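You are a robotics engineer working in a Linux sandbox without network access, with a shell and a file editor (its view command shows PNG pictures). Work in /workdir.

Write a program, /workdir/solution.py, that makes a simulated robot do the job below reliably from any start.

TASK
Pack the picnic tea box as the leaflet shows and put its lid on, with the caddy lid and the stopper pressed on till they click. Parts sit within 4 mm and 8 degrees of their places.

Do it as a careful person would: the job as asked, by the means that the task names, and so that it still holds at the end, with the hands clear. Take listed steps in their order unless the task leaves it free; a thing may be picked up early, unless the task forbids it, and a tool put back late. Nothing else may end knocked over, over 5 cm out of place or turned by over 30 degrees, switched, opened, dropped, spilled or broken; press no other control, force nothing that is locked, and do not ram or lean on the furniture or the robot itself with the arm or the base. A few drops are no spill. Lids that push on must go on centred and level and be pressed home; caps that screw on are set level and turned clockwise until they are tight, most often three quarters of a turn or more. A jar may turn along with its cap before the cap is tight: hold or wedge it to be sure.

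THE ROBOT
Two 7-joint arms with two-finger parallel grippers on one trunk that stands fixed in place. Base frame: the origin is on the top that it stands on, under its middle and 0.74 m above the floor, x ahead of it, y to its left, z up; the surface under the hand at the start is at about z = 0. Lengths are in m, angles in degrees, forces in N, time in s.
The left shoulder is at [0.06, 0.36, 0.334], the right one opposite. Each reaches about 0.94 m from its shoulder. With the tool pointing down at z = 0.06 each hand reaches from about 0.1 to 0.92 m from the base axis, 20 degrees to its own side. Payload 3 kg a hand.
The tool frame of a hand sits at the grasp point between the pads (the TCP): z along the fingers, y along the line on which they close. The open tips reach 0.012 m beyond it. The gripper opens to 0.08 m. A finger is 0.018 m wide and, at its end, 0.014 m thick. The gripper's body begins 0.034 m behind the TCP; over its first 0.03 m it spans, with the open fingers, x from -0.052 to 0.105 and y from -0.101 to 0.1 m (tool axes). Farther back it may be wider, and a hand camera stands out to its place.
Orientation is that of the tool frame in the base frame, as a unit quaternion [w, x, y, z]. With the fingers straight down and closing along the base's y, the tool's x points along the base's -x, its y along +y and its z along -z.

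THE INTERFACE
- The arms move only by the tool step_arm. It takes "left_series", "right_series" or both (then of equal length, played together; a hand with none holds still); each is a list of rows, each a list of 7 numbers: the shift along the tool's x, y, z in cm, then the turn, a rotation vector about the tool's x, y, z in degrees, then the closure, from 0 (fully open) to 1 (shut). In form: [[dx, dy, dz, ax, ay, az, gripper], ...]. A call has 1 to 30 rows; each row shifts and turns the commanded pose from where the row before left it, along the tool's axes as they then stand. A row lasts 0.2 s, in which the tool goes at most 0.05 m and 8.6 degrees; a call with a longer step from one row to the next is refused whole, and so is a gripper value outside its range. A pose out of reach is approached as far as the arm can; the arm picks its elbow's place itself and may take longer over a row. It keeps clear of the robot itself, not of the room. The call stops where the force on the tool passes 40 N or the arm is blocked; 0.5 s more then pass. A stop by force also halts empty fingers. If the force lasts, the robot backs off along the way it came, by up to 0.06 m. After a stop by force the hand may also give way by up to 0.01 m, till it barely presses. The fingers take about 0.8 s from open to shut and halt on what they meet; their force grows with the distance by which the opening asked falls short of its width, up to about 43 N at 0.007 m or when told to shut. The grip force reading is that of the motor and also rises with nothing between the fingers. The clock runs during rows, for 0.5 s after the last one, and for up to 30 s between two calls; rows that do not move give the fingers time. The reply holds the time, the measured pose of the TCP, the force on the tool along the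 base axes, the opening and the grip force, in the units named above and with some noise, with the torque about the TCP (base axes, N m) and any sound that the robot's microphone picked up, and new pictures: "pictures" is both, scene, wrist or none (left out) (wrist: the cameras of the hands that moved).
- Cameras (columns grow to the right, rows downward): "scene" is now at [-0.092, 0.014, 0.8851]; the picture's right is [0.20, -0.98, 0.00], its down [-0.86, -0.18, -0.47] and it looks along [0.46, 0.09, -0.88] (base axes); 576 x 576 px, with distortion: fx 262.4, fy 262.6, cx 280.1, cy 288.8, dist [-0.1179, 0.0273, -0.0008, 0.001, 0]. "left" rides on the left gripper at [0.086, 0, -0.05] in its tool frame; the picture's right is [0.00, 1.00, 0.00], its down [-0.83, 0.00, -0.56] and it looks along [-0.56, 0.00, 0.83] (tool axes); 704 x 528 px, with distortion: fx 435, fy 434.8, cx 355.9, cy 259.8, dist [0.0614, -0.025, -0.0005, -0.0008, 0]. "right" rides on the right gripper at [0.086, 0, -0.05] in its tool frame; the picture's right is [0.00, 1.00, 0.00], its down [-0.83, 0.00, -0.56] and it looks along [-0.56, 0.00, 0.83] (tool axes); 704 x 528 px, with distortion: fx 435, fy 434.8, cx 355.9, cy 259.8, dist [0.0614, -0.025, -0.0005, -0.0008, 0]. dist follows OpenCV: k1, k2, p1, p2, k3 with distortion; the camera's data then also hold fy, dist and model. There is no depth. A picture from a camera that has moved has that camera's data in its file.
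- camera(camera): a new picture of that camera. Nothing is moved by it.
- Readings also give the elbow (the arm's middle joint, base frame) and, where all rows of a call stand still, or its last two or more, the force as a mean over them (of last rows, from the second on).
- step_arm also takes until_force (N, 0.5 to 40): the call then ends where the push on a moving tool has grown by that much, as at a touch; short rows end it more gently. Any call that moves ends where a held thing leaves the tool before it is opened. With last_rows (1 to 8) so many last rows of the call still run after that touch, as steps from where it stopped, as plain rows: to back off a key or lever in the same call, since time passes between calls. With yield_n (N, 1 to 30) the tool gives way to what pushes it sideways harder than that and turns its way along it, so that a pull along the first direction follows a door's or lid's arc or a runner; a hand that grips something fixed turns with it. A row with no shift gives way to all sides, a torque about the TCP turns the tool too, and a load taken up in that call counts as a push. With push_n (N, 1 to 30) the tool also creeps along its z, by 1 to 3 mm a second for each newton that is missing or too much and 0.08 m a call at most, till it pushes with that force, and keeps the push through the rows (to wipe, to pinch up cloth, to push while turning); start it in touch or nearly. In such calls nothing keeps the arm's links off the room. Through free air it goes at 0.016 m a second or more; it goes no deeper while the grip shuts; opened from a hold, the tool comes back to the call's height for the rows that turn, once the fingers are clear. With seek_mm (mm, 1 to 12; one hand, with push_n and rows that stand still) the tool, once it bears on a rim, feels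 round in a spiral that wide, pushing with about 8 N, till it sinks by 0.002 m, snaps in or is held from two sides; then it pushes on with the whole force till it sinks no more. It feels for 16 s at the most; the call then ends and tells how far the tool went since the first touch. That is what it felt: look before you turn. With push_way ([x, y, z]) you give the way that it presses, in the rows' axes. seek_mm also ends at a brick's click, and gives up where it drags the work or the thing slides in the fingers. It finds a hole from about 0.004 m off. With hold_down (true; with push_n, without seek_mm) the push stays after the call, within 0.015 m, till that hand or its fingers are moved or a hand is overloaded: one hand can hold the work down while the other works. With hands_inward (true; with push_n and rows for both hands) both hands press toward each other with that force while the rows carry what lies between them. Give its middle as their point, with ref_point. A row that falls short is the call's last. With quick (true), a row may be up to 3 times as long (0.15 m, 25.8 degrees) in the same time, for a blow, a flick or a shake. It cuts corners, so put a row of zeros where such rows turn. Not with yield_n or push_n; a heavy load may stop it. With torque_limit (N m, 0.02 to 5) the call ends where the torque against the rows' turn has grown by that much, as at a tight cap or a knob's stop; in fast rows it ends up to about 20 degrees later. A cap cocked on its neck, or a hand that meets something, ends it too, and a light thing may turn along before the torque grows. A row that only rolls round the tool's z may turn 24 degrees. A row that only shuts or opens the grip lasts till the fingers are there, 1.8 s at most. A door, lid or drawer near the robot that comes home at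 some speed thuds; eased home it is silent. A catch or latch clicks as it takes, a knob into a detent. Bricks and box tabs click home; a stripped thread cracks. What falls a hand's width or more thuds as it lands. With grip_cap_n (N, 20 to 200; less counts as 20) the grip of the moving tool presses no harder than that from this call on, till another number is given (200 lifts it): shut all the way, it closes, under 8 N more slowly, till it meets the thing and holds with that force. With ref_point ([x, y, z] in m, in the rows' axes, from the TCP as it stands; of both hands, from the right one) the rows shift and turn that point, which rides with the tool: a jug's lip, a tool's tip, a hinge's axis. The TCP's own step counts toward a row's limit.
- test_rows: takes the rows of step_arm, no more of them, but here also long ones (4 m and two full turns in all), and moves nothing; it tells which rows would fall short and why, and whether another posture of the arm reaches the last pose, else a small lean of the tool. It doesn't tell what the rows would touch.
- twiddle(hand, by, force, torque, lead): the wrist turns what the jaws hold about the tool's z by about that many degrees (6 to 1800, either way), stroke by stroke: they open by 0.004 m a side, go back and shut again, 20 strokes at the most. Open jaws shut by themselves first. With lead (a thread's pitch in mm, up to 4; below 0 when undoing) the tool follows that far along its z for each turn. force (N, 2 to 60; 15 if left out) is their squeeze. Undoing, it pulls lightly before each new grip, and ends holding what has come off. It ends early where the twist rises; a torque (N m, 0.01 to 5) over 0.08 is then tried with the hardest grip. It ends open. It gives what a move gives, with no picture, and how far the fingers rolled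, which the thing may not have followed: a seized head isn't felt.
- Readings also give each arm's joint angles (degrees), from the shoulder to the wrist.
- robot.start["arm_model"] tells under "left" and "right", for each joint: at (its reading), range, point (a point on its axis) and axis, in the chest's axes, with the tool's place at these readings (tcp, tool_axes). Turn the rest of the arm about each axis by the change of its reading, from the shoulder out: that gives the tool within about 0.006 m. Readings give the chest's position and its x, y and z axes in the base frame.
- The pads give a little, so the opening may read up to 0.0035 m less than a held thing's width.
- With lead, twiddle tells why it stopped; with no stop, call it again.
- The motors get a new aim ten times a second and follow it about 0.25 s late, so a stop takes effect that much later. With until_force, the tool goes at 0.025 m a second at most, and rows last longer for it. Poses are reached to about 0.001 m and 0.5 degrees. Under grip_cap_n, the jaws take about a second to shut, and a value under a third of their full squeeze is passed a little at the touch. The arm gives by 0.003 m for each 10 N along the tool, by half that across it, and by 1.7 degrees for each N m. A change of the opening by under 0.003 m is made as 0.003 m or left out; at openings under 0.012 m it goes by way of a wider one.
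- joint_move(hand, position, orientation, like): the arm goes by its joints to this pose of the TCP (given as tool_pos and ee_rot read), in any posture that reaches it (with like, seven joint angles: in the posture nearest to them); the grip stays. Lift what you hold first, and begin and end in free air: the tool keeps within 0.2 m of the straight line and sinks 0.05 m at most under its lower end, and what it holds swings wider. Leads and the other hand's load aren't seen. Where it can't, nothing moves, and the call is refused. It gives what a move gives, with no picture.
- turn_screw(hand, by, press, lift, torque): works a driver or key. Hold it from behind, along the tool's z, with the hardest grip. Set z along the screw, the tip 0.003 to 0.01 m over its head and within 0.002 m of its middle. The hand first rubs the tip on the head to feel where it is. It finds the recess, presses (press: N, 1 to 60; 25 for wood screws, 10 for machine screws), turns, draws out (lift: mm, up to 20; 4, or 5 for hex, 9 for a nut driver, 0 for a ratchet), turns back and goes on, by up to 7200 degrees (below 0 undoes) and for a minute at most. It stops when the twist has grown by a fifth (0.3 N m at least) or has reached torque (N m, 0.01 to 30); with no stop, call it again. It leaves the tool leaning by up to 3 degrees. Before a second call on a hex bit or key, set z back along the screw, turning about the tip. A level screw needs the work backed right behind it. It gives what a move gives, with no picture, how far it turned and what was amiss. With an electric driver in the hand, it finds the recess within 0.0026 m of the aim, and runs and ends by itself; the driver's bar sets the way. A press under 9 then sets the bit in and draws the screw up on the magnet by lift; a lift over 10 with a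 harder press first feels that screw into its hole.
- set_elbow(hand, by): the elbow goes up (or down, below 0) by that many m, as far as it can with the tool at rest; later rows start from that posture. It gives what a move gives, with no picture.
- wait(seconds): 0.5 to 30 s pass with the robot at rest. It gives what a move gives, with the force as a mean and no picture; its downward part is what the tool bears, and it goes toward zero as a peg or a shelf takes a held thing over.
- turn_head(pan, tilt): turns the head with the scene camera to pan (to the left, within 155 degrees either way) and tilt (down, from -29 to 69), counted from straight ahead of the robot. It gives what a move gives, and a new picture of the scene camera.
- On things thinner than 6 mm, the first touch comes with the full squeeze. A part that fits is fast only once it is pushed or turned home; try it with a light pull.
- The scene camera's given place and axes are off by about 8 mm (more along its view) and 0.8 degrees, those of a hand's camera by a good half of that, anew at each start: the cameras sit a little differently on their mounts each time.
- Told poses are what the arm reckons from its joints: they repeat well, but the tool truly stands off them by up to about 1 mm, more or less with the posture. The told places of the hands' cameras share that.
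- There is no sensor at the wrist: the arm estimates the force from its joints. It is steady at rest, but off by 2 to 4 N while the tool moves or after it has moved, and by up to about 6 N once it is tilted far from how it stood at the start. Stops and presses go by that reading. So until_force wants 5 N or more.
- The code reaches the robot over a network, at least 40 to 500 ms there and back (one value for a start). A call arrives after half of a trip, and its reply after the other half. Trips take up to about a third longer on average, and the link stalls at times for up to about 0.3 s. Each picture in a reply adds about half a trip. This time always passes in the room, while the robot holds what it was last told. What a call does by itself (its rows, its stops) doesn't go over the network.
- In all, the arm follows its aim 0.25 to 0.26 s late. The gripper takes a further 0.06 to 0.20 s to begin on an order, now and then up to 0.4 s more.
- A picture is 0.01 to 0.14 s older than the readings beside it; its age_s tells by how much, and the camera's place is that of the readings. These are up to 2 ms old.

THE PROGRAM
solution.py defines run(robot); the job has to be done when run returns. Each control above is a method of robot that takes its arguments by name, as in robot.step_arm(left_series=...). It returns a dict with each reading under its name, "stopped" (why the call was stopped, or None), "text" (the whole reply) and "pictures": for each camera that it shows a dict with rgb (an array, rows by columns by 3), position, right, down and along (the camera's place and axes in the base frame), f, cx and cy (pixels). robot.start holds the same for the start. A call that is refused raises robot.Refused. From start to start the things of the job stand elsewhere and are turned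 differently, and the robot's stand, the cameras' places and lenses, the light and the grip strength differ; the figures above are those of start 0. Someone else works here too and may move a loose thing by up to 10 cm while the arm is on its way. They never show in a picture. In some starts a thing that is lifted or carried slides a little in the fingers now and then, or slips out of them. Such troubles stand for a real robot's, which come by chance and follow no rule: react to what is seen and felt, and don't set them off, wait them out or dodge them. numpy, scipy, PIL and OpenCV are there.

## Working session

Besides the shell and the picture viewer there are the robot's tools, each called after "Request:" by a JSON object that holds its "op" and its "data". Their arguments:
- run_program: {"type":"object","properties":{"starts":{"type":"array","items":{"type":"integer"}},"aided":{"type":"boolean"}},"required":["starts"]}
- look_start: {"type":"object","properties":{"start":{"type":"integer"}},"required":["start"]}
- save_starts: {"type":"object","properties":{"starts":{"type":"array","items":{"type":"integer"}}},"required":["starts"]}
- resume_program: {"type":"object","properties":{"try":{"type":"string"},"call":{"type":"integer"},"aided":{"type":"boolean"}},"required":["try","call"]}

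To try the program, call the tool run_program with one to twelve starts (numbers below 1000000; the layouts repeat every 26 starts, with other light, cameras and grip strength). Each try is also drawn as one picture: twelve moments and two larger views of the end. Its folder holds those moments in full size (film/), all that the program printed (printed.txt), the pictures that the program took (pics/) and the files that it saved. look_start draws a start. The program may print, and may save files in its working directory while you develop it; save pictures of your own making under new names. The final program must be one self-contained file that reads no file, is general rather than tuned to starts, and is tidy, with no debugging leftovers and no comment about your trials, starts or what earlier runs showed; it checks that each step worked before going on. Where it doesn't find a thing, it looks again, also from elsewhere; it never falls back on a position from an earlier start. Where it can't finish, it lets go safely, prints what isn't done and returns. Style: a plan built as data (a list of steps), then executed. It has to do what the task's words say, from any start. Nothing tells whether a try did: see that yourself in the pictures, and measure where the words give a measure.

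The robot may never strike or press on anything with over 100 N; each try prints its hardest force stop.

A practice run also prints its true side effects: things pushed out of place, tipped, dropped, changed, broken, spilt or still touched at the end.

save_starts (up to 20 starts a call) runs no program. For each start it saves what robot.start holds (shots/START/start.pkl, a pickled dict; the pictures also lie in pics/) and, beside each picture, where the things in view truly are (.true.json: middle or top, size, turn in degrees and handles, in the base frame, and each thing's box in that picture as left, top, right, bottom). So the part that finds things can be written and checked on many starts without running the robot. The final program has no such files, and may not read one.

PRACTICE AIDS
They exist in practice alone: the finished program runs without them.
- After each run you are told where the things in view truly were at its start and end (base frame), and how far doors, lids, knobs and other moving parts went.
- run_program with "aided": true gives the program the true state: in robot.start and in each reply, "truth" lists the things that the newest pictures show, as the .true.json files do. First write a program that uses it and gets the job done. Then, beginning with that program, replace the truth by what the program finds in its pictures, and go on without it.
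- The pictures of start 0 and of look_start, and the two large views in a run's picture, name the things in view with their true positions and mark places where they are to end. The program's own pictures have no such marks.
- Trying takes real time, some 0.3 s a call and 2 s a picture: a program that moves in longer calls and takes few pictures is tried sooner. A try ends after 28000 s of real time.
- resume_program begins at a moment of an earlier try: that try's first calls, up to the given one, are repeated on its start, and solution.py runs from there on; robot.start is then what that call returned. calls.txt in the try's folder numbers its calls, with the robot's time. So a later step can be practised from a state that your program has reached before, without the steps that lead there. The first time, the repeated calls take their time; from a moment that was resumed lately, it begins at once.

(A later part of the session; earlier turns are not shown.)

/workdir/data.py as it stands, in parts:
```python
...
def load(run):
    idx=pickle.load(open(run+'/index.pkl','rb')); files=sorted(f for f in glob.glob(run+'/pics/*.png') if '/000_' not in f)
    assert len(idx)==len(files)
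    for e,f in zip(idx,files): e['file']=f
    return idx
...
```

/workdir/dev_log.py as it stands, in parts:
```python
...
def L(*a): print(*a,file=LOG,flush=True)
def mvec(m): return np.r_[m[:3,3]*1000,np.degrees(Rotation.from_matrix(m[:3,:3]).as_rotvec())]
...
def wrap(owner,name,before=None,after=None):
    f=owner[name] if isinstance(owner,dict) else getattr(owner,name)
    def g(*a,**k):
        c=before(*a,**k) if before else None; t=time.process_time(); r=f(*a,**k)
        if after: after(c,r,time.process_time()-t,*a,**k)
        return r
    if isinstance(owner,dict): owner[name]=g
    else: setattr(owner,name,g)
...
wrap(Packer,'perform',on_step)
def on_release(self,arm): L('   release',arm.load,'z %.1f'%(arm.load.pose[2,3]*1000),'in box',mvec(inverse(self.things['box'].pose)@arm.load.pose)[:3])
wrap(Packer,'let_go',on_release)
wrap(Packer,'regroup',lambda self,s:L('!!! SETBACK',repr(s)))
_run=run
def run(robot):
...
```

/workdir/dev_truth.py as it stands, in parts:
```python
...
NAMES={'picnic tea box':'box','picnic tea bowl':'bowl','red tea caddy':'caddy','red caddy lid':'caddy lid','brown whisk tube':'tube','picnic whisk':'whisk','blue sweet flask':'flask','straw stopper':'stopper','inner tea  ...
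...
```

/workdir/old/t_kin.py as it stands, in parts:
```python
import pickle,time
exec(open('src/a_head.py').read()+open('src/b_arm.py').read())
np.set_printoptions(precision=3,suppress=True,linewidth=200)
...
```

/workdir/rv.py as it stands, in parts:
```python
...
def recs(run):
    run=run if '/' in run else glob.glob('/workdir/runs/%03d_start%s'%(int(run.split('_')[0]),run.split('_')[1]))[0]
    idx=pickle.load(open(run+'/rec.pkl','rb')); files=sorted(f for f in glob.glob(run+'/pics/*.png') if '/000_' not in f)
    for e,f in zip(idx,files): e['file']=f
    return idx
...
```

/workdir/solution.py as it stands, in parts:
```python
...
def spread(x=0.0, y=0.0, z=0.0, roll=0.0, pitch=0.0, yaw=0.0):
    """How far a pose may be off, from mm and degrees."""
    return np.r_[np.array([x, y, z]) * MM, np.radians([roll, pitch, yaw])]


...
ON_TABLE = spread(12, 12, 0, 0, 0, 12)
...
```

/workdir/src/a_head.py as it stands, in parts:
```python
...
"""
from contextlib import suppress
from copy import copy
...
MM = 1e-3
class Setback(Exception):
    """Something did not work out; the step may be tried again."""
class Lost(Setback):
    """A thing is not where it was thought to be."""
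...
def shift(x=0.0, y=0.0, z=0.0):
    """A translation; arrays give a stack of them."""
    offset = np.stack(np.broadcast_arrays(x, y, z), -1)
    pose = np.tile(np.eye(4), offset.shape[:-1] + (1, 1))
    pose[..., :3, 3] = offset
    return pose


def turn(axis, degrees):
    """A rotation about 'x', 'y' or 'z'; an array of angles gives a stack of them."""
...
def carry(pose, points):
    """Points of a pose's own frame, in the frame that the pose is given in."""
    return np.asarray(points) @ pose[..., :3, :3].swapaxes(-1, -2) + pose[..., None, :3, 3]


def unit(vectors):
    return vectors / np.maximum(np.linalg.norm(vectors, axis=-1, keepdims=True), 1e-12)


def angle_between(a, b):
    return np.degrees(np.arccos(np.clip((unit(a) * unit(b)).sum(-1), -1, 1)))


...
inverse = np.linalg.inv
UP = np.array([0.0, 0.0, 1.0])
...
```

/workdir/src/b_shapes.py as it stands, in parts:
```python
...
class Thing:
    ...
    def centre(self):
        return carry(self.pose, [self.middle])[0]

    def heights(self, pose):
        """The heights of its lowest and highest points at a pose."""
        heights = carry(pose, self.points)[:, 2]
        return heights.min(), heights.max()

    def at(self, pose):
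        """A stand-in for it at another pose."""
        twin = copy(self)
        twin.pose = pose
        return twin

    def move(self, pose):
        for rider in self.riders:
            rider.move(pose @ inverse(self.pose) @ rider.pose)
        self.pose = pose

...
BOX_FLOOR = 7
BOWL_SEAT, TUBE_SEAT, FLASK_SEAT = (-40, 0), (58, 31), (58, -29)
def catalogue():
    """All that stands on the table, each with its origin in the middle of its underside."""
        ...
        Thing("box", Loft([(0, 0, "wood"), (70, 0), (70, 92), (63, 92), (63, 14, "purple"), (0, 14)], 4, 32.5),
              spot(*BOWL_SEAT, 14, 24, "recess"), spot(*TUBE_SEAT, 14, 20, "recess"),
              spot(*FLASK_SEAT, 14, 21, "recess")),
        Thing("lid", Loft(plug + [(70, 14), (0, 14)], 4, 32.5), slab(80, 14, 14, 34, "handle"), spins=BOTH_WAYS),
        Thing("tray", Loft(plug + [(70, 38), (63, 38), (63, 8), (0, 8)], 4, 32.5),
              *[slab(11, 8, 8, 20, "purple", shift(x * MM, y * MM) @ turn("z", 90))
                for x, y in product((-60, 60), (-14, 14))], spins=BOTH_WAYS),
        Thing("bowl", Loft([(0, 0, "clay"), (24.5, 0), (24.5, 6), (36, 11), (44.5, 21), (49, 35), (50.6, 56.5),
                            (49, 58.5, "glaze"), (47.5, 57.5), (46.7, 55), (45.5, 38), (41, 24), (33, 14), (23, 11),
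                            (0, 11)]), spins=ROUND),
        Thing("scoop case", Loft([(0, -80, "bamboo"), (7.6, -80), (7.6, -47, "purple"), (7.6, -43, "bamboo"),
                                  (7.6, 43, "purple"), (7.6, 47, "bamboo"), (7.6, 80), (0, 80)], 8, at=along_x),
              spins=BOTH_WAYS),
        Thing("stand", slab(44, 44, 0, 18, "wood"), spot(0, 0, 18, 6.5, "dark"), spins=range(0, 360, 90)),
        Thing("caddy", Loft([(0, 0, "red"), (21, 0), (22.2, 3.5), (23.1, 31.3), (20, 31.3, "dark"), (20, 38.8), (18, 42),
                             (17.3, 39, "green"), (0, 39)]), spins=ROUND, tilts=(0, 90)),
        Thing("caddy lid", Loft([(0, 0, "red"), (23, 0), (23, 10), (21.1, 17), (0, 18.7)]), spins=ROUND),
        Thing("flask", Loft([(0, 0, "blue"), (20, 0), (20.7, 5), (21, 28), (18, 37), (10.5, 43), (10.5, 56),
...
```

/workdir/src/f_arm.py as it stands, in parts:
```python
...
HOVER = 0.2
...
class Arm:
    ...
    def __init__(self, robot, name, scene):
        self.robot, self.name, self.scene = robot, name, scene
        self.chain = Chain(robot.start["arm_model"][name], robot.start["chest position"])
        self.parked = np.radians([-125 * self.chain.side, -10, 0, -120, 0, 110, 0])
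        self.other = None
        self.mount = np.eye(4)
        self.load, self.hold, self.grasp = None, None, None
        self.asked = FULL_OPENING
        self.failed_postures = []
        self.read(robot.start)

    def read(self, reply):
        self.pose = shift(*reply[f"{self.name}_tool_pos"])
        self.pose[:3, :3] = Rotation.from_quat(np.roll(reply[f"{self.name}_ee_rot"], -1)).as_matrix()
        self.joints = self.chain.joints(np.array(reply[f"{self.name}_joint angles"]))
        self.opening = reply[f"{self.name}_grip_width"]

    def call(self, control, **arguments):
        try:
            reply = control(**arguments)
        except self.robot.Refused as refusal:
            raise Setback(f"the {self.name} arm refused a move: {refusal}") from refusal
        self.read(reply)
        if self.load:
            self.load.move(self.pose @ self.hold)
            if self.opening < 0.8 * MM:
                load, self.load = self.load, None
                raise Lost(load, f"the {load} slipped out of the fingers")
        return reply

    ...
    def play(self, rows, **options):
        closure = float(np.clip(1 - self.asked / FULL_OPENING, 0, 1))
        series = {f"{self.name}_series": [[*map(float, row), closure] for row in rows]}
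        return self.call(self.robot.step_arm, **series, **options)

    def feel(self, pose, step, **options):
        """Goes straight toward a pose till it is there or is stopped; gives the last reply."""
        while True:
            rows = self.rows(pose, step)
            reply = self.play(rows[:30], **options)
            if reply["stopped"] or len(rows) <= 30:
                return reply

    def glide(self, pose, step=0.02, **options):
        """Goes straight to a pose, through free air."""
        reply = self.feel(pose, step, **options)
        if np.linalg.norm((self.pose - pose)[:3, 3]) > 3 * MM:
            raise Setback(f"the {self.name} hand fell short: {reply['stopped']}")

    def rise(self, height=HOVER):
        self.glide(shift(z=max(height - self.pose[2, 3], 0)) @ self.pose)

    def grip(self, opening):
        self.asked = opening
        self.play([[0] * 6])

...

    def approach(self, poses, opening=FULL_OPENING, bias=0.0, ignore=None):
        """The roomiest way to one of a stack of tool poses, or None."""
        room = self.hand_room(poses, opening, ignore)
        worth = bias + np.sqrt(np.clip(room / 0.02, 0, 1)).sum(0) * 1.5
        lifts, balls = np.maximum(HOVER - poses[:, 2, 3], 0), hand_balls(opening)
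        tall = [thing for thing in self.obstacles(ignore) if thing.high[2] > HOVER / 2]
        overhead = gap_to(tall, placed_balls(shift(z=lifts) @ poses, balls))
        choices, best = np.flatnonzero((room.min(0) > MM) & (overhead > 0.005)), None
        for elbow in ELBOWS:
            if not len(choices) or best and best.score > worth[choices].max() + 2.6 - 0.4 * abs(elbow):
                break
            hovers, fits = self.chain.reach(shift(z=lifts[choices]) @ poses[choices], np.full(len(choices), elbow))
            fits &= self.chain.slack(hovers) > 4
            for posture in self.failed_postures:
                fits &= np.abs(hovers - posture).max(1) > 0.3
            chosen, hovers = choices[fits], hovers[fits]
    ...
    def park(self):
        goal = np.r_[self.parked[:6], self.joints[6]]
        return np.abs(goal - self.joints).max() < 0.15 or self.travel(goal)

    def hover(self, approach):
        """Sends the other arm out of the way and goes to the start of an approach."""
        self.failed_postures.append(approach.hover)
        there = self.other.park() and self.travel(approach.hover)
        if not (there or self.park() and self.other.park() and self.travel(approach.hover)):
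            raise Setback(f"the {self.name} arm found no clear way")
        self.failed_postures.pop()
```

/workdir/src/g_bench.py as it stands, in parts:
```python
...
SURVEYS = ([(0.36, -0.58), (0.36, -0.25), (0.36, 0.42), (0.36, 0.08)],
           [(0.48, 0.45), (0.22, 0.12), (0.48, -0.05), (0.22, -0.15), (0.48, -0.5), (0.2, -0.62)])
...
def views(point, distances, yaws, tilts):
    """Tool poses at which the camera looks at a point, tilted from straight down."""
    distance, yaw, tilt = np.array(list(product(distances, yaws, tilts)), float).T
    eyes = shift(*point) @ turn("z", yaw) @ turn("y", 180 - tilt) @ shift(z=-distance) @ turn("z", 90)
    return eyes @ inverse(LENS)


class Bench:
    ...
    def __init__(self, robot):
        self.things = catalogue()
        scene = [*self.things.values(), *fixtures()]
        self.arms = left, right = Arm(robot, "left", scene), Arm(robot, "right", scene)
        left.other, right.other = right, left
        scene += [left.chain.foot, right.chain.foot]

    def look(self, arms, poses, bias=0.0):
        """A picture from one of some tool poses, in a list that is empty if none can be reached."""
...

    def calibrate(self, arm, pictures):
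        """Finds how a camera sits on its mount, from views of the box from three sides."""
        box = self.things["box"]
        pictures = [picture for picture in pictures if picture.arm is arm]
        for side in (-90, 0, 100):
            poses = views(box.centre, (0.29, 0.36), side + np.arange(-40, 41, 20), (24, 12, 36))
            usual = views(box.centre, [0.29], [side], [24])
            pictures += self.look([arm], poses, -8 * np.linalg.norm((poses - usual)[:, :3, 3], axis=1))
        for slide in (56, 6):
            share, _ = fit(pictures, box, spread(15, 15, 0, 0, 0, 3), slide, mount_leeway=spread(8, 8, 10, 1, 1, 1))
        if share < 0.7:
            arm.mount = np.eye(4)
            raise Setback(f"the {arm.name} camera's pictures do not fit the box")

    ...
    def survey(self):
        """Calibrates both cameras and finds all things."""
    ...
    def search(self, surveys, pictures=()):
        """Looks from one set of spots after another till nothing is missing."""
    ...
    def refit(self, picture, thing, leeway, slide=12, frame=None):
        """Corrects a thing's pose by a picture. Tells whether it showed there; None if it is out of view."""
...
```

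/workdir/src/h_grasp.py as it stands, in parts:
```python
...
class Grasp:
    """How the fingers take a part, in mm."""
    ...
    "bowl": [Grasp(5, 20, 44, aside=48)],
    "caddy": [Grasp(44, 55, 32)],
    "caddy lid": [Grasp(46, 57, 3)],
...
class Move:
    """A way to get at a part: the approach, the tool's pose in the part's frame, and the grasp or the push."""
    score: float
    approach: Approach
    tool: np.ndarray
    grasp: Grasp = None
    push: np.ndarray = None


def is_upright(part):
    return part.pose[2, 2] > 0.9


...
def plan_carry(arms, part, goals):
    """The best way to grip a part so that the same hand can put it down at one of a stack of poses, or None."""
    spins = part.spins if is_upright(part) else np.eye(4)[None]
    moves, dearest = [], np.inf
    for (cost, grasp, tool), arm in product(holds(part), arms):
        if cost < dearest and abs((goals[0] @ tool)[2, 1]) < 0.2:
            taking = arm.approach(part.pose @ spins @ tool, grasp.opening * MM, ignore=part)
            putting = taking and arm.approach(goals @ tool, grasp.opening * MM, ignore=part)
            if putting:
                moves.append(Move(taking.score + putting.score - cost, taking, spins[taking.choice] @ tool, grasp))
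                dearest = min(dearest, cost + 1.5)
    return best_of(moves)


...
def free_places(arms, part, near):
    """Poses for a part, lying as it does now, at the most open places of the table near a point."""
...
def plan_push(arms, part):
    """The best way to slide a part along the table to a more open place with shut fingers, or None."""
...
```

```bash
cd /workdir && cat > src/i_skills.py <<'EOF'


# ---------------------------------------------------------------- handling the parts

@dataclass
class Step:
    """Puts a part on a seat of its holder (x, y, z; mm), into which it goes by `depth`."""
    part: str
    holder: str
    seat: tuple
    depth: float
    pressed: bool = False       # till it clicks
    covers: bool = False        # the part hides its holder from the hand's camera
    by_way_of: "Step" = None    # where it is stood up first if it lies on its side


STEADY_IN_HAND = spread(1, 0.3, 0.3, 0.2, 0.2, 0.2)
SLID_IN_HAND = spread(6, 0.5, 6, 0.5, 12, 0.5)
ON_SEAT = spread(3, 3, 0, 0, 0, 1)
PRESSES = (14, 22, 30)
GIVE = 0.3 * MM  # of the arm, for each newton


class Packer(Bench):
    """Carries out the steps."""

    def __init__(self, robot):
        super().__init__(robot)
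        self.clicked = set()

    def seat(self, step):
        return self.things[step.holder].pose @ shift(*np.array(step.seat) * MM)

    # -- picking up

    def close_in(self, part, move, opening):
        """Looks at a part from high and from low, and brings the fingers down around or beside it."""
        arm, planned = move.approach.arm, part.centre
        camera_low = (part.pose @ move.tool)[2, 0] < -0.25

        def check(picture):
            if not self.refit(picture, part, ON_TABLE):
                raise Lost(part, f"the {part} is not where it was")
            if np.linalg.norm(part.centre - planned) > 0.012:
                raise Setback(f"the {part} has moved")

        if camera_low:
            check(self.inspect(arm, part, part.pose @ move.tool))
        arm.hover(move.approach)
        arm.grip(opening)
        if not camera_low:
            check(arm.picture())
        arm.glide(shift(z=part.heights(part.pose)[1] + 0.03 - (part.pose @ move.tool)[2, 3]) @ part.pose @ move.tool)
        if not camera_low:
            check(arm.picture())
        arm.glide(part.pose @ move.tool, 0.005, until_force=8)

    def take(self, part, move):
        arm = move.approach.arm
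        self.close_in(part, move, move.grasp.opening * MM)
        hold = inverse(arm.pose) @ part.pose
        arm.grip(0.0)
        if not -4.5 < arm.opening / MM - move.grasp.width < 3 + 12 * bool(move.grasp.yaw):
            raise Lost(part, f"the fingers missed the {part}")
        squeeze = (inverse(move.tool) @ inverse(hold))[1, 3]
        arm.load, arm.hold, arm.grasp, arm.origin = part, shift(0, squeeze) @ hold, move.grasp, part.pose
        self.check_hold(arm, arm.picture())
        arm.glide(shift(z=0.012) @ arm.pose, 0.004)
        arm.rise()

    def push(self, part, move):
        arm = move.approach.arm
        self.close_in(part, move, 0.0)
        arm.glide(shift(*move.push) @ arm.pose, 0.005, until_force=10)
        part.move(shift(*move.push - 0.008 * unit(move.push)) @ part.pose)
        arm.glide(shift(*-0.005 * unit(move.push)) @ arm.pose)
        arm.rise()

    def check_hold(self, arm, picture):
        """Notes how the load sits in the fingers if it has clearly slid."""
        steady, slid = arm.load.at(arm.load.pose), arm.load.at(arm.load.pose)
        share, amount = fit([picture], steady, STEADY_IN_HAND, 0, arm.pose)
        if amount > 12 and fit([picture], slid, SLID_IN_HAND, 24, arm.pose)[0] > max(share + 0.2, 0.5):
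            arm.hold = inverse(arm.pose) @ slid.pose
            arm.load.move(slid.pose)

    # -- putting down

    def check_holder(self, picture, holder):
        """Corrects where the box is, and what stands in it or beside it to take a part."""
        for thing in {"stand": [holder], "box": [holder], "bowl": [self.box]}.get(holder.name, [self.box, holder]):
            if self.refit(picture, thing, ON_TABLE if thing.pose[2, 3] < MM else ON_SEAT) is False and thing is holder:
                raise Lost(thing, f"the {thing} is not where it was")

    def bring(self, arm, goals):
        """Carries the load over one of a stack of poses and tells which."""
        approach = arm.approach(goals @ inverse(arm.hold), arm.grasp.opening * MM, least=-2 * MM)
        if not approach:
            raise Setback(f"the {arm.load} cannot be put down as it is held")
        arm.hover(approach)
        return approach.choice

    def let_go(self, arm, pose):
        """Opens the fingers and leaves the load to settle at a pose."""
        arm.load.move(pose)
        arm.load = None
        arm.grip(arm.grasp.opening * MM)
        arm.glide(shift(z=0.02) @ arm.pose, 0.005)
        arm.rise()

    def set_down(self, arm, goals):
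        """Puts the load on the table."""
        goal = goals[self.bring(arm, goals)]
        self.check_hold(arm, arm.picture())
        arm.glide(shift(z=0.025) @ goal @ inverse(arm.hold))
        arm.bear_down(0.032, 6, 2 * MM)
        self.let_go(arm, goal)

    def insert(self, arm, step, spin):
        """Lowers the load till it bears, and tells whether it went in."""
        seat = self.seat(step) @ spin
        for lift in (step.depth + 5, step.depth + 2.5):
            arm.glide(shift(z=lift * MM) @ seat @ inverse(arm.hold), 0.005, until_force=8)
        arm.bear_down((step.depth + 7) * MM, 6, 1.5 * MM)
        return arm.load.pose[2, 3] - seat[2, 3] < min(step.depth / 2, 5.5) * MM

    def press(self, arm, part):
        """Pushes down harder and harder till there is a click."""
        for force in PRESSES:
            if not arm.heard_click:
                arm.bear_down(3 * MM + force * GIVE, force, MM)
        if arm.heard_click:
            self.clicked.add(part)

    def put(self, arm, step):
        """Brings the load over its seat, lines it up by eye, lowers it till it bears and lets go."""
        part, holder = arm.load, self.things[step.holder]
        spin = part.spins[self.bring(arm, self.seat(step) @ part.spins)]
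        arm.heard_click = False
        for attempt in range(3):
            picture = arm.picture()
            self.check_hold(arm, picture)
            if not step.covers:
                self.check_holder(picture, holder)
            target = self.seat(step) @ spin @ inverse(arm.hold)
            arm.glide(shift(z=arm.pose[2, 3] - target[2, 3]) @ target)
            arm.glide(shift(z=(step.depth + 16) * MM) @ target, 0.005, until_force=8)
            picture = arm.picture()
            self.check_hold(arm, picture)
            if step.pressed:
                self.refit(picture, holder, ON_SEAT, 6)
            if self.insert(arm, step, spin):
                break
            arm.rise()
        else:
            raise Setback(f"the {part} does not go into its place")
        if step.pressed:
            self.press(arm, part)
        self.let_go(arm, self.seat(step) @ spin)
        if holder.name != "stand":
            holder.riders.append(part)
        picture = self.inspect(arm, part, arm.pose) if step.covers else arm.picture()
        self.check_holder(picture, holder)
        self.refit(picture, part, ON_SEAT, 6)

    # -- whole steps

    def is_done(self, step):
        part = self.things[step.part]
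        return part in self.things[step.holder].riders

    def advance(self, step):
        """Does the next thing that a step calls for."""
        part = self.things[step.part]
        if step.by_way_of and not is_upright(part):
            step = step.by_way_of
        seat = self.seat(step)
        if move := plan_carry(self.arms, part, seat @ part.spins):
            if step.covers:
                holder = self.things[step.holder]
                self.check_holder(self.inspect(move.approach.arm, holder, move.end), holder)
            self.take(part, move)
            self.put(move.approach.arm, step)
        elif move := plan_carry(self.arms, part, places := free_places(self.arms, part, seat[:3, 3])):
            self.take(part, move)
            self.set_down(move.approach.arm, places)
        elif move := plan_push(self.arms, part):
            self.push(part, move)
        else:
            raise Setback(f"no hand can bring the {part} to its place")

    def regroup(self):
        """Gets the hands up and empty, and finds what has gone astray."""
        for arm in self.arms:
            if arm.pose[2, 3] < HOVER - 0.01:
                if not arm.load:
                    arm.grip(max(arm.asked, arm.opening + 0.012))
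                arm.rise()
            if arm.load:
                self.set_down(arm, arm.origin[None])
        self.search([self.last_seen, *SURVEYS])

    def perform(self, step):
        for _ in range(8):
            try:
                self.regroup()
                self.advance(step)
            except Setback as setback:
                self.note(setback)
            if self.is_done(step):
                return True
        return False

    def note(self, setback):
        print(setback)
        if isinstance(setback, Lost):
            self.last_seen = [setback.thing.centre[:2]]
            setback.thing.pose = None
EOF
cat > src/j_plan.py <<'EOF'


# ---------------------------------------------------------------- the plan

PLAN = [
    Step("bowl", "box", (*BOWL_SEAT, BOX_FLOOR), depth=7),
    Step("caddy", "bowl", (0, 0, 16), depth=8),
    Step("caddy lid", "caddy", (0, 0, 33), depth=10, pressed=True),
    Step("tube", "box", (*TUBE_SEAT, BOX_FLOOR), depth=7),
    Step("whisk", "tube", (0, 0, 4), depth=54),
    Step("flask", "box", (*FLASK_SEAT, BOX_FLOOR), depth=7),
    Step("stopper", "flask", (0, 0, 45.5), depth=11, pressed=True,
         by_way_of=Step("stopper", "stand", (0, 0, 7), depth=11, covers=True)),
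    Step("tray", "box", (0, 0, 86), depth=6, covers=True),
    Step("scoop case", "tray", (0, 0, 8), depth=12),
    Step("lid", "tray", (0, 0, 32), depth=6, covers=True),
]


def run(robot):
    packer = Packer(robot)
    packer.survey()
    for step in PLAN:
        if not packer.perform(step):
            print("not done:", step.part)
            return
    for arm in packer.arms:
        arm.park()
EOF
python - <<'EOF'
s=open('src/f_arm.py').read()
s=s.replace("self.load, self.hold, self.grasp = None, None, None","self.load, self.hold, self.grasp, self.origin = None, None, None, None\n        self.heard_click = False")
s=s.replace('''        self.read(reply)
        if self.load:''','''        self.read(reply)
        self.heard_click |= bool(re.search("heard:.*(snap|click)", reply["text"]))
        if self.load:''')
s=s.replace('''        reply = self.feel(pose, step, **options)
        if np.linalg.norm((self.pose - pose)[:3, 3]) > 3 * MM:
            raise Setback(f"the {self.name} hand fell short: {reply['stopped']}")
''','''        for _ in range(2):
            reply = self.feel(pose, step, **options)
            if np.linalg.norm((self.pose - pose)[:3, 3]) < 3 * MM:
                return
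            if reply["stopped"]:
                break
        raise Setback(f"the {self.name} hand fell short")

    def bear_down(self, depth, force, step):
        """Goes down by `depth` at most, till it pushes with a force, and takes the push off again."""
        goal = shift(z=-depth) @ self.pose
        if not self.feel(goal, step, until_force=force)["stopped"]:
            self.feel(shift(z=self.pose[2, 3] - goal[2, 3]) @ self.pose, 0.005)
''')
s=s.replace("bias=0.0, ignore=None):\n        \"\"\"The roomiest","bias=0.0, ignore=None, least=MM):\n        \"\"\"The roomiest").replace("(room.min(0) > MM)","(room.min(0) > least)")
open('src/f_arm.py','w').write(s)
s=open('src/a_head.py').read()
s=s.replace("from contextlib import suppress","import re\nfrom contextlib import suppress")
open('src/a_head.py','w').write(s)
s=open('src/h_grasp.py').read()
s=s.replace('''    grasp: Grasp = None
    push''','''    grasp: Grasp = None
    end: np.ndarray = None
    push''')
s=s.replace('''spins[taking.choice] @ tool, grasp))''','''spins[taking.choice] @ tool, grasp,
                                  goals[putting.choice] @ tool))''')
s=s.replace('"caddy": [Grasp(44, 55, 32)]','"caddy": [Grasp(45, 56, 29)]')
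open('src/h_grasp.py','w').write(s)
s=open('src/g_bench.py').read()
s=s.replace('''        self.things = catalogue()
''','''        self.things = catalogue()
        self.box, self.last_seen = self.things["box"], []
''')
s=s.replace('''    def calibrate(self, arm, pictures):''','''    def inspect(self, arm, thing, like):
        """A picture of a thing from close by, with the hand turned much as at a given pose."""
        poses = views(thing.centre, thing.size / 2 + np.array([0.17, 0.23]), range(0, 360, 20), (12, 28))
        turns = angle_between(poses[:, :3, :2].swapaxes(1, 2), like[:3, :2].T).sum(1)
        pictures = self.look([arm], poses, -turns / 60 - 10 * poses[:, 2, 3])
        if not pictures:
            raise Setback(f"the {arm.name} hand cannot look at the {thing}")
        return pictures[0]

    def calibrate(self, arm, pictures):''')
s=s.replace("for slide in (56, 6):","for slide in (56, 12, 4):").replace("if share < 0.7:","if share < 0.65:")
open('src/g_bench.py','w').write(s)
s=open('src/b_shapes.py').read()
s=s.replace("(45.5, 38), (41, 24), (33, 14), (23, 11),\n                            (0, 11)]","(45.5, 38), (41, 24), (34, 17), (23, 16),\n                            (0, 16)]")
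open('src/b_shapes.py','w').write(s)
s=open('dev_log.py').read()
s=s.replace("def on_release(self,arm):","def on_release(self,arm,pose):").replace("wrap(Packer,'regroup',lambda self,s:","wrap(Packer,'note',lambda self,s:")
s=s.replace("_run=run",'''def on_feel(c,rep,dt,arm,pose,*a,**k):
    if not rep['stopped']: L('      off',(arm.pose-pose)[:3,3]*1000,'%.1f'%np.linalg.norm(mvec(inverse(pose)@arm.pose)[3:]))
wrap(Arm,'feel',after=on_feel)
_fit=fit
def fit(pictures,thing,leeway,slide=12,frame=None,**k):
    old=thing.pose; r=_fit(pictures,thing,leeway,slide,frame,**k)
    if frame is not None:
        t=STATE['truth'].get(thing.name); c=carry(inverse(frame),[carry(old,[thing.middle])[0],thing.centre])*1000
        L('   hold',thing,'%.2f/%.0f'%r,'mv',c[1]-c[0],mvec(inverse(frame)@thing.pose@inverse(old)@frame)[3:],*(['true-hold',carry(inverse(frame),[t['centre']])[0]*1000-c[0],'tilt %.1f/%s'%(angle_between(old[:3,2],UP),t['tilt'])] if t and t['n']==STATE['n'] and not slide else []))
        REC[-1].setdefault('after',{})[thing.name]=old
    return r
wrap(Packer,'insert',after=lambda c,r,dt,self,arm,step,spin:L('   INSERT',step.part,step.holder,r,mvec(inverse(self.seat(step))@arm.load.pose)[:3]))
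_run=run''')
open('dev_log.py','w').write(s)
EOF
cat > dev_probe.py <<'EOF'
_insert=Packer.insert
def insert(self,arm,step,spin):
    if step.part not in ('caddy','whisk') and step.part+step.holder not in STATE:
        STATE[step.part+step.holder]=1; seat=self.seat(step)@spin; out=[]
        k=int(abs(self.box.pose[0,3]*1e4))
        for d in (2,3.5):
            for j in range(2):
                a=90*(k%2)+180*j; o=self.seat(step)[:3,:3]@turn('z',a)[:3,0]*d*MM
                arm.glide(shift(*o)@shift(z=(step.depth+5)*MM)@seat@inverse(arm.hold),0.005,until_force=8)
                arm.glide(shift(*o)@shift(z=(step.depth+2.5)*MM)@seat@inverse(arm.hold),0.005,until_force=8)
                p0=mvec(inverse(self.seat(step))@arm.load.pose)[:2]
                arm.bear_down((step.depth+(7 if not step.pressed else 0))*MM,6,1.5*MM)
                L('   PROBE',step.part,step.holder,p0,'->',mvec(inverse(self.seat(step))@arm.load.pose)[:3])
                if d==3.5 and j==1 and not step.pressed:
                    rep=arm.play([[0]*6]*3,push_n=8,seek_mm=5,push_way=(-UP@arm.pose[:3,:3]).tolist())
                    L('   SEEK',step.part,step.holder,'->',mvec(inverse(self.seat(step))@arm.load.pose)[:3],rep['stopped'])
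                    arm.picture()
                arm.glide(shift(z=(step.depth+8)*MM+seat[2,3]-arm.load.pose[2,3])@arm.pose,0.005)
            if step.pressed: break
        if not step.covers:
            arm.rise(); self.check_holder(arm.picture(),self.things[step.holder])
    return _insert(self,arm,step,spin)
Packer.insert=insert
EOF
python build.py dev_truth.py dev_log.py dev_probe.py && python -c "
import ast;ast.parse(open('/workdir/solution.py').read())"; python -m pyflakes solution.py 2>&1 | head
```

```text
python3.13: No module named pyflakes
```

```bash
cd /workdir && cat > t_hold.py <<'EOF'
from rv import *
np.set_printoptions(precision=1)
import collections
out=collections.defaultdict(list)
for run in sys.argv[2:]:
  for r in sorted(glob.glob('/workdir/runs/%03d_start*'%int(run))):
    R=recs(r); last=None
    for e in R:
        if e['load']!=last: k=0
        last=e['load']
        if not last or last not in sys.argv[1].split(','): continue
        k+=1; t=[t for t in e['truth'] if NAMES[t['name']]==last]
        if k==1: line=[]; out[last].append((r[-11:],e['opening']*1000,line))
        if t and k<4: line.append('%s t%d'%(carry(inverse(e['tool']),[t[0]['centre']])[0]*1000,t[0]['tilt']))
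for n in out:
    for r,o,l in out[n]: print(n,r,'%.1f'%o,*l)
EOF
python t_hold.py bowl,tube,tray 10 11
```

```text
bowl /010_start0 3.7 [ 0.1 47.2 28.2] t1 [-0.2 45.8 29.8] t2 [ 0.4 45.6 28.7] t1
bowl /010_start3 5.9 [-1.1 47.  27.6] t1 [ 0.1 46.3 28.4] t2 [-0.8 45.9 28.6] t0
bowl /010_start4 4.0 [-0.8 46.9 27.5] t1 [-0.8 45.6 28.8] t1 [-1.4 45.1 28.4] t0
bowl /011_start0 3.7 [-0.  46.5 27.7] t1 [-0.3 45.8 28.3] t2 [ 0.  46.  29.3] t2
bowl /011_start1 3.8 [ 1.5 47.4 28.8] t1 [ 1.  46.2 29. ] t2 [ 0.9 46.1 29.1] t2
bowl /011_start3 3.5 [-0.3 47.1 28.1] t1 [ 0.6 45.8 28.5] t3 [ 0.3 46.2 28.4] t2
bowl /011_start4 4.7 [-0.6 46.7 27.1] t1 [-1.3 45.8 28.6] t2 [-0.2 46.1 28.2] t1
bowl /011_start5 3.8 [  0.2 -46.9  27.3] t1
bowl /011_start7 4.9 [ 2.2 47.  27.5] t0
tube /011_start0 4.8 [ 0.2 17.9 25.9] t1 [-0.2 17.1 26. ] t1 [ 0.3 17.6 25.9] t1
tube /011_start1 4.8 [ 0.3 17.9 26.8] t0 [ 0.4 18.2 26.5] t1 [-0.2 18.2 26.7] t1
tube /011_start4 4.7 [  0.6 -17.1  26.8] t1 [  0.5 -16.7  26.5] t1 [  0.2 -17.   26.3] t1
tray /011_start0 6.5 [ -0.1 -67.3  13.9] t0 [ -0.4 -66.4  14.3] t1 [ -0.6 -66.9  14.3] t2
tray /011_start4 6.8 [ 1.8 66.6 13.1] t0 [ 1.5 66.1 13.2] t0 [ 1.1 66.2 13.4] t2
```

```bash
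cd /workdir; ls; wc -l src/*.py; cat build.py; cat src/a_head.py src/b_shapes.py
```

```text
bak
build.py
d7
data.py
dev_log.py
dev_probe.py
dev_truth.py
ex6.py
fake.py
kin0.py
lay.py
lg
lib0.py
meas.py
meas2.py
meas4.py
mont.py
old
pics
runs
rv.py
shots
solution.py
src
start0
t1.py
t2.py
t3.py
t4.py
t_cal.py
t_cal2.py
t_cal3.py
t_find.py
t_fing.py
t_fing2.py
t_hold.py
t_pal.py
t_plan.py
t_prof.py
t_see.py
t_tmp.py
t_why.py
tmp
vis.py
   94 src/a_head.py
  168 src/b_shapes.py
  120 src/c_chain.py
  176 src/e_vision.py
   84 src/e_zfind.py
  217 src/f_arm.py
  112 src/g_bench.py
  123 src/h_grasp.py
  218 src/i_skills.py
   28 src/j_plan.py
 1340 total
import sys,glob
parts=sorted(glob.glob('/workdir/src/*.py'))
def source(extra=(),upto='z'):
    return ''.join(open(p).read() for p in parts if p.split('/')[-1][0]<=upto)+''.join('\n\n'+open('/workdir/'+e).read() for e in extra)
if __name__=='__main__':
    open('/workdir/solution.py','w').write(source(sys.argv[1:]))
"""Packs the picnic tea box in the order of its leaflet and puts the lid on.

The parts are found with the hand cameras, by fitting solid models of them to the pictures.
Hand, grasp and arm posture are chosen for each part from what is in reach and clear.
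Poses are 4 x 4 matrices in the base frame; lengths are in m and angles in degrees, except
for joint angles (radians) and the tables that are marked as being in mm.
"""
import re
from contextlib import suppress
from copy import copy
from dataclasses import dataclass
from itertools import accumulate, product
from operator import attrgetter, itemgetter

import cv2
import numpy as np
from scipy.ndimage import gaussian_filter1d
from scipy.optimize import least_squares
from scipy.spatial.transform import Rotation

MM = 1e-3


class Setback(Exception):
    """Something did not work out; the step may be tried again."""


class Lost(Setback):
    """A thing is not where it was thought to be."""

    def __init__(self, thing, message):
        super().__init__(message)
        self.thing = thing


# ---------------------------------------------------------------- poses

def shift(x=0.0, y=0.0, z=0.0):
    """A translation; arrays give a stack of them."""
    offset = np.stack(np.broadcast_arrays(x, y, z), -1)
    pose = np.tile(np.eye(4), offset.shape[:-1] + (1, 1))
    pose[..., :3, 3] = offset
    return pose


def turn(axis, degrees):
    """A rotation about 'x', 'y' or 'z'; an array of angles gives a stack of them."""
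    angle = np.radians(degrees)
    i, j = {"x": (1, 2), "y": (2, 0), "z": (0, 1)}[axis]
    pose = np.tile(np.eye(4), np.shape(angle) + (1, 1))
    pose[..., i, i] = pose[..., j, j] = np.cos(angle)
    pose[..., j, i] = np.sin(angle)
    pose[..., i, j] = -np.sin(angle)
    return pose


def twist(offsets):
    """The small motion given by a translation and a rotation vector (radians)."""
    pose = shift(*offsets[:3])
    pose[:3, :3] = cv2.Rodrigues(np.asarray(offsets[3:6], float))[0]
    return pose


def carry(pose, points):
    """Points of a pose's own frame, in the frame that the pose is given in."""
    return np.asarray(points) @ pose[..., :3, :3].swapaxes(-1, -2) + pose[..., None, :3, 3]


def unit(vectors):
    return vectors / np.maximum(np.linalg.norm(vectors, axis=-1, keepdims=True), 1e-12)


def angle_between(a, b):
    return np.degrees(np.arccos(np.clip((unit(a) * unit(b)).sum(-1), -1, 1)))


def heading(vector):
    return np.degrees(np.arctan2(vector[..., 1], vector[..., 0]))


def swing(source, target):
    """The shortest rotation that takes one direction into another."""
    return twist([0, 0, 0, *unit(np.cross(source, target)) * np.radians(angle_between(source, target))])


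def about(point, motion):
    """A motion made about the given point instead of the origin."""
    return shift(*point) @ motion @ shift(*-np.asarray(point))


inverse = np.linalg.inv
UP = np.array([0.0, 0.0, 1.0])
FINGERS_DOWN = turn("y", 180)



# ---------------------------------------------------------------- the things and their shapes

# What each material looks like from above, beside a table of the first colour.
COLOURS = {"table": (85, 59, 41), "wood": (195, 162, 122), "bamboo": (190, 155, 95), "tines": (112, 85, 48),
           "glaze": (145, 125, 98), "clay": (48, 30, 20), "brown": (62, 24, 11), "dark": (8, 6, 5),
           "handle": (64, 36, 25), "purple": (30, 15, 28), "recess": (70, 48, 30), "red": (122, 19, 15),
           "green": (92, 125, 52), "blue": (72, 90, 115), "white": (245, 235, 232),
           "pad": (42, 40, 42), "plate": (235, 235, 235), "shank": (200, 200, 200)}
MATERIALS = list(COLOURS)
OF_THE_HAND = MATERIALS.index("pad")


class Loft:
    """A body with a round or many-sided section, stretched along its x by twice `stretch` (mm).

    Its profile has rows (radius, height, material from here on), in mm, and runs from the middle
    of the underside up the outside to the middle of the top or of the hollow.
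    """

    def __init__(self, profile, sides=36, stretch=0.0, at=np.eye(4)):
        self.profile = np.array([row[:2] for row in profile]) * MM
        self.sides, self.stretch, self.at = sides, stretch * MM, at
        angles = (np.arange(sides) + 0.5) * 2 * np.pi / sides
        ways = np.stack([np.cos(angles), np.sin(angles), 0 * angles], 1) / np.cos(np.pi / sides)
        rings = carry(at, [r * ways + np.sign(ways) * [self.stretch, 0, 0] + z * UP for r, z in self.profile])
        after = np.roll(rings, -1, 1)
        self.quads = np.stack([rings[:-1], after[:-1], after[1:], rings[1:]], 2).reshape(-1, 4, 3)
        self.spacing = np.clip(np.linalg.norm(np.ptp(rings, axis=(0, 1))) / 20, 2 * MM, 5 * MM)
        bands = list(accumulate(profile[:-1], lambda last, row: row[2] if row[2:] else last, initial=""))
        self.materials = np.repeat([MATERIALS.index(name) for name in bands[1:]], sides)
        faces = np.arange(len(self.quads)).reshape(-1, sides)
        self.edges = [(self.quads[a, 2], self.quads[a, corner], a, b)
                      for corner, own, next_to in ((1, faces, np.roll(faces, -1, 1)), (3, faces[:-1], faces[1:]))
                      for a, b in zip(own.ravel(), next_to.ravel())]

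    def gap(self, points):
        """The points' distances from the body, below zero inside it."""
        x, y, z = carry(inverse(self.at), points).T
        radius = np.maximum(np.abs(x) - self.stretch, np.abs(y)) if self.sides == 4 else np.hypot(x, y)
        r, z = radius[:, None] - self.profile[:-1, 0], z[:, None] - self.profile[:-1, 1]
        dr, dz = np.diff(self.profile, axis=0).T
        share = np.clip((r * dr + z * dz) / (dr * dr + dz * dz), 0, 1)
        crossings = ((z > 0) != (z > dz)) & ((r * dz - z * dr) * dz < 0)
        return np.hypot(r - share * dr, z - share * dz).min(1) * np.where(crossings.sum(1) % 2, -1, 1)


def slab(length, width, foot, top, material, at=np.eye(4)):
    return Loft([(0, foot, material), (width / 2, foot), (width / 2, top), (0, top)], 4, (length - width) / 2, at)


def spot(x, y, z, radius, material):
    return Loft([(radius, z, material), (radius, z + 0.1), (0, z + 0.1)], at=shift(x * MM, y * MM))


class Thing:
    """A rigid thing with its lofts, its pose (None while that is not known) and what has been put on it.

    It looks the same when it is turned about its z by any of `spins`, and can rest at any of `tilts`.
    """
    FAR = 0.05

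    def __init__(self, name, *lofts, spins=(0,), tilts=(0,), pose=None):
        self.name, self.lofts, self.spins, self.tilts = name, lofts, turn("z", np.array(spins, float)), tilts
        self.pose, self.riders = pose, []
        self.quads = np.vstack([loft.quads for loft in lofts])
        self.materials = np.hstack([loft.materials for loft in lofts])
        self.normals = unit(np.cross(self.quads[:, 2] - self.quads[:, 0], self.quads[:, 3] - self.quads[:, 1]))
        firsts = accumulate((len(loft.quads) for loft in lofts), initial=0)
        marks = [(a + (b - a) * (k + 0.5) / count, unit(b - a), (first + face, first + neighbour))
                 for loft, first in zip(lofts, firsts) for a, b, face, neighbour in loft.edges
                 for count in [int(np.ceil(np.linalg.norm(b - a) / loft.spacing))] for k in range(count)]
        self.points, self.tangents, self.sides = map(np.array, zip(*marks))
        self.low, self.high = self.quads.min((0, 1)), self.quads.max((0, 1))
        self.middle, self.size = (self.low + self.high) / 2, np.linalg.norm(self.high - self.low)

    def __str__(self):
        return self.name

    @property
    def centre(self):
        return carry(self.pose, [self.middle])[0]

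    def heights(self, pose):
        """The heights of its lowest and highest points at a pose."""
        heights = carry(pose, self.points)[:, 2]
        return heights.min(), heights.max()

    def at(self, pose):
        """A stand-in for it at another pose."""
        twin = copy(self)
        twin.pose = pose
        return twin

    def move(self, pose):
        for rider in self.riders:
            rider.move(pose @ inverse(self.pose) @ rider.pose)
        self.pose = pose

    def rests(self, tilts):
        """Its poses on the table at the given tilts, in steps of yaw, with its middle over the origin."""
        poses = [turn("z", yaw) @ turn("y", tilt) @ shift(*-self.middle) for tilt in tilts
                 for yaw in range(0, 360 if tilt % 180 else 360 // len(self.spins), 10 if self.size > 0.16 else 30)]
        return [shift(z=-self.heights(pose)[0]) @ pose for pose in poses]

    def balls(self, pose):
        """Balls that roughly cover it at a pose."""
        cells = np.unique(np.round(carry(pose, self.points) / 0.012), axis=0)
        return np.hstack([cells * 0.012, np.full((len(cells), 1), 0.006)])

    def gap(self, balls):
        """The least gap to a set of balls (or to each of a stack of sets), FAR at most."""
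        points, radii = carry(inverse(self.pose), balls[..., :3]), balls[..., 3]
        near = (np.abs(points - self.middle) - self.high + self.middle).max(-1) < radii + self.FAR
        gaps = np.full(radii.shape, self.FAR)
        gaps[near] = np.min([loft.gap(points[near]) for loft in self.lofts], axis=0) - radii[near]
        return gaps.min(-1)


def gap_to(things, balls):
    return np.min([thing.gap(balls) for thing in things], axis=0)


ROUND, BOTH_WAYS = range(0, 360, 15), (0, 180)
BOX_FLOOR = 7
BOWL_SEAT, TUBE_SEAT, FLASK_SEAT = (-40, 0), (58, 31), (58, -29)


def catalogue():
    """All that stands on the table, each with its origin in the middle of its underside."""
    along_x = shift(0, 0, 7.5 * MM) @ turn("y", 90)
    plug = [(0, 0, "wood"), (62, 0), (62, 6), (70, 6)]
    things = [
        Thing("box", Loft([(0, 0, "wood"), (70, 0), (70, 92), (63, 92), (63, 14, "purple"), (0, 14)], 4, 32.5),
              spot(*BOWL_SEAT, 14, 24, "recess"), spot(*TUBE_SEAT, 14, 20, "recess"),
              spot(*FLASK_SEAT, 14, 21, "recess")),
        Thing("lid", Loft(plug + [(70, 14), (0, 14)], 4, 32.5), slab(80, 14, 14, 34, "handle"), spins=BOTH_WAYS),
        Thing("tray", Loft(plug + [(70, 38), (63, 38), (63, 8), (0, 8)], 4, 32.5),
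              *[slab(11, 8, 8, 20, "purple", shift(x * MM, y * MM) @ turn("z", 90))
                for x, y in product((-60, 60), (-14, 14))], spins=BOTH_WAYS),
        Thing("bowl", Loft([(0, 0, "clay"), (24.5, 0), (24.5, 6), (36, 11), (44.5, 21), (49, 35), (50.6, 56.5),
                            (49, 58.5, "glaze"), (47.5, 57.5), (46.7, 55), (45.5, 38), (41, 24), (34, 17), (23, 16),
                            (0, 16)]), spins=ROUND),
        Thing("scoop case", Loft([(0, -80, "bamboo"), (7.6, -80), (7.6, -47, "purple"), (7.6, -43, "bamboo"),
                                  (7.6, 43, "purple"), (7.6, 47, "bamboo"), (7.6, 80), (0, 80)], 8, at=along_x),
              spins=BOTH_WAYS),
        Thing("stand", slab(44, 44, 0, 18, "wood"), spot(0, 0, 18, 6.5, "dark"), spins=range(0, 360, 90)),
        Thing("caddy", Loft([(0, 0, "red"), (21, 0), (22.2, 3.5), (23.1, 31.3), (20, 31.3, "dark"), (20, 38.8), (18, 42),
                             (17.3, 39, "green"), (0, 39)]), spins=ROUND, tilts=(0, 90)),
        Thing("caddy lid", Loft([(0, 0, "red"), (23, 0), (23, 10), (21.1, 17), (0, 18.7)]), spins=ROUND),
        Thing("flask", Loft([(0, 0, "blue"), (20, 0), (20.7, 5), (21, 28), (18, 37), (10.5, 43), (10.5, 56),
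                             (7.5, 56, "dark"), (6, 54), (6, 40), (0, 40)]), spins=ROUND, tilts=(0, 90)),
        Thing("whisk", Loft([(0, 0, "tines"), (13, 0), (15, 7), (15, 18), (10.2, 35.6, "clay"), (10.2, 39),
                             (8.6, 39.5, "bamboo"), (8.6, 73), (7.8, 74.5), (0, 74.5)]), spins=ROUND, tilts=(0, 90)),
        Thing("tube", Loft([(0, 0, "brown"), (20.2, 0), (20.2, 58, "table"), (18.1, 58, "dark"), (18.1, 3), (0, 3)]),
              spins=ROUND, tilts=(0, 90)),
        Thing("stopper", Loft([(0, 0, "bamboo"), (4, 0), (5.7, 2), (5.7, 11), (8.5, 11), (8.5, 14.6, "red"),
                               (8.5, 16.4, "bamboo"), (8.5, 26), (6, 29), (0, 29)]), spins=ROUND, tilts=(90, 0)),
        Thing("leaflet", slab(420, 297, -4, 0, "white", turn("x", 64) @ shift(0, 0.1485)))]
    return {thing.name: thing for thing in things}


def fixtures():
    """The wall behind the table and the mast of the head."""
    return [Thing("wall", slab(2400, 100, 0, 1200, "table"), pose=shift(0.79) @ turn("z", 90)),
            Thing("mast", slab(150, 80, 0, 160, "pad"), pose=shift(-0.06)),
            Thing("pole", slab(100, 100, 0, 1000, "pad"), pose=shift(-0.09))]
```

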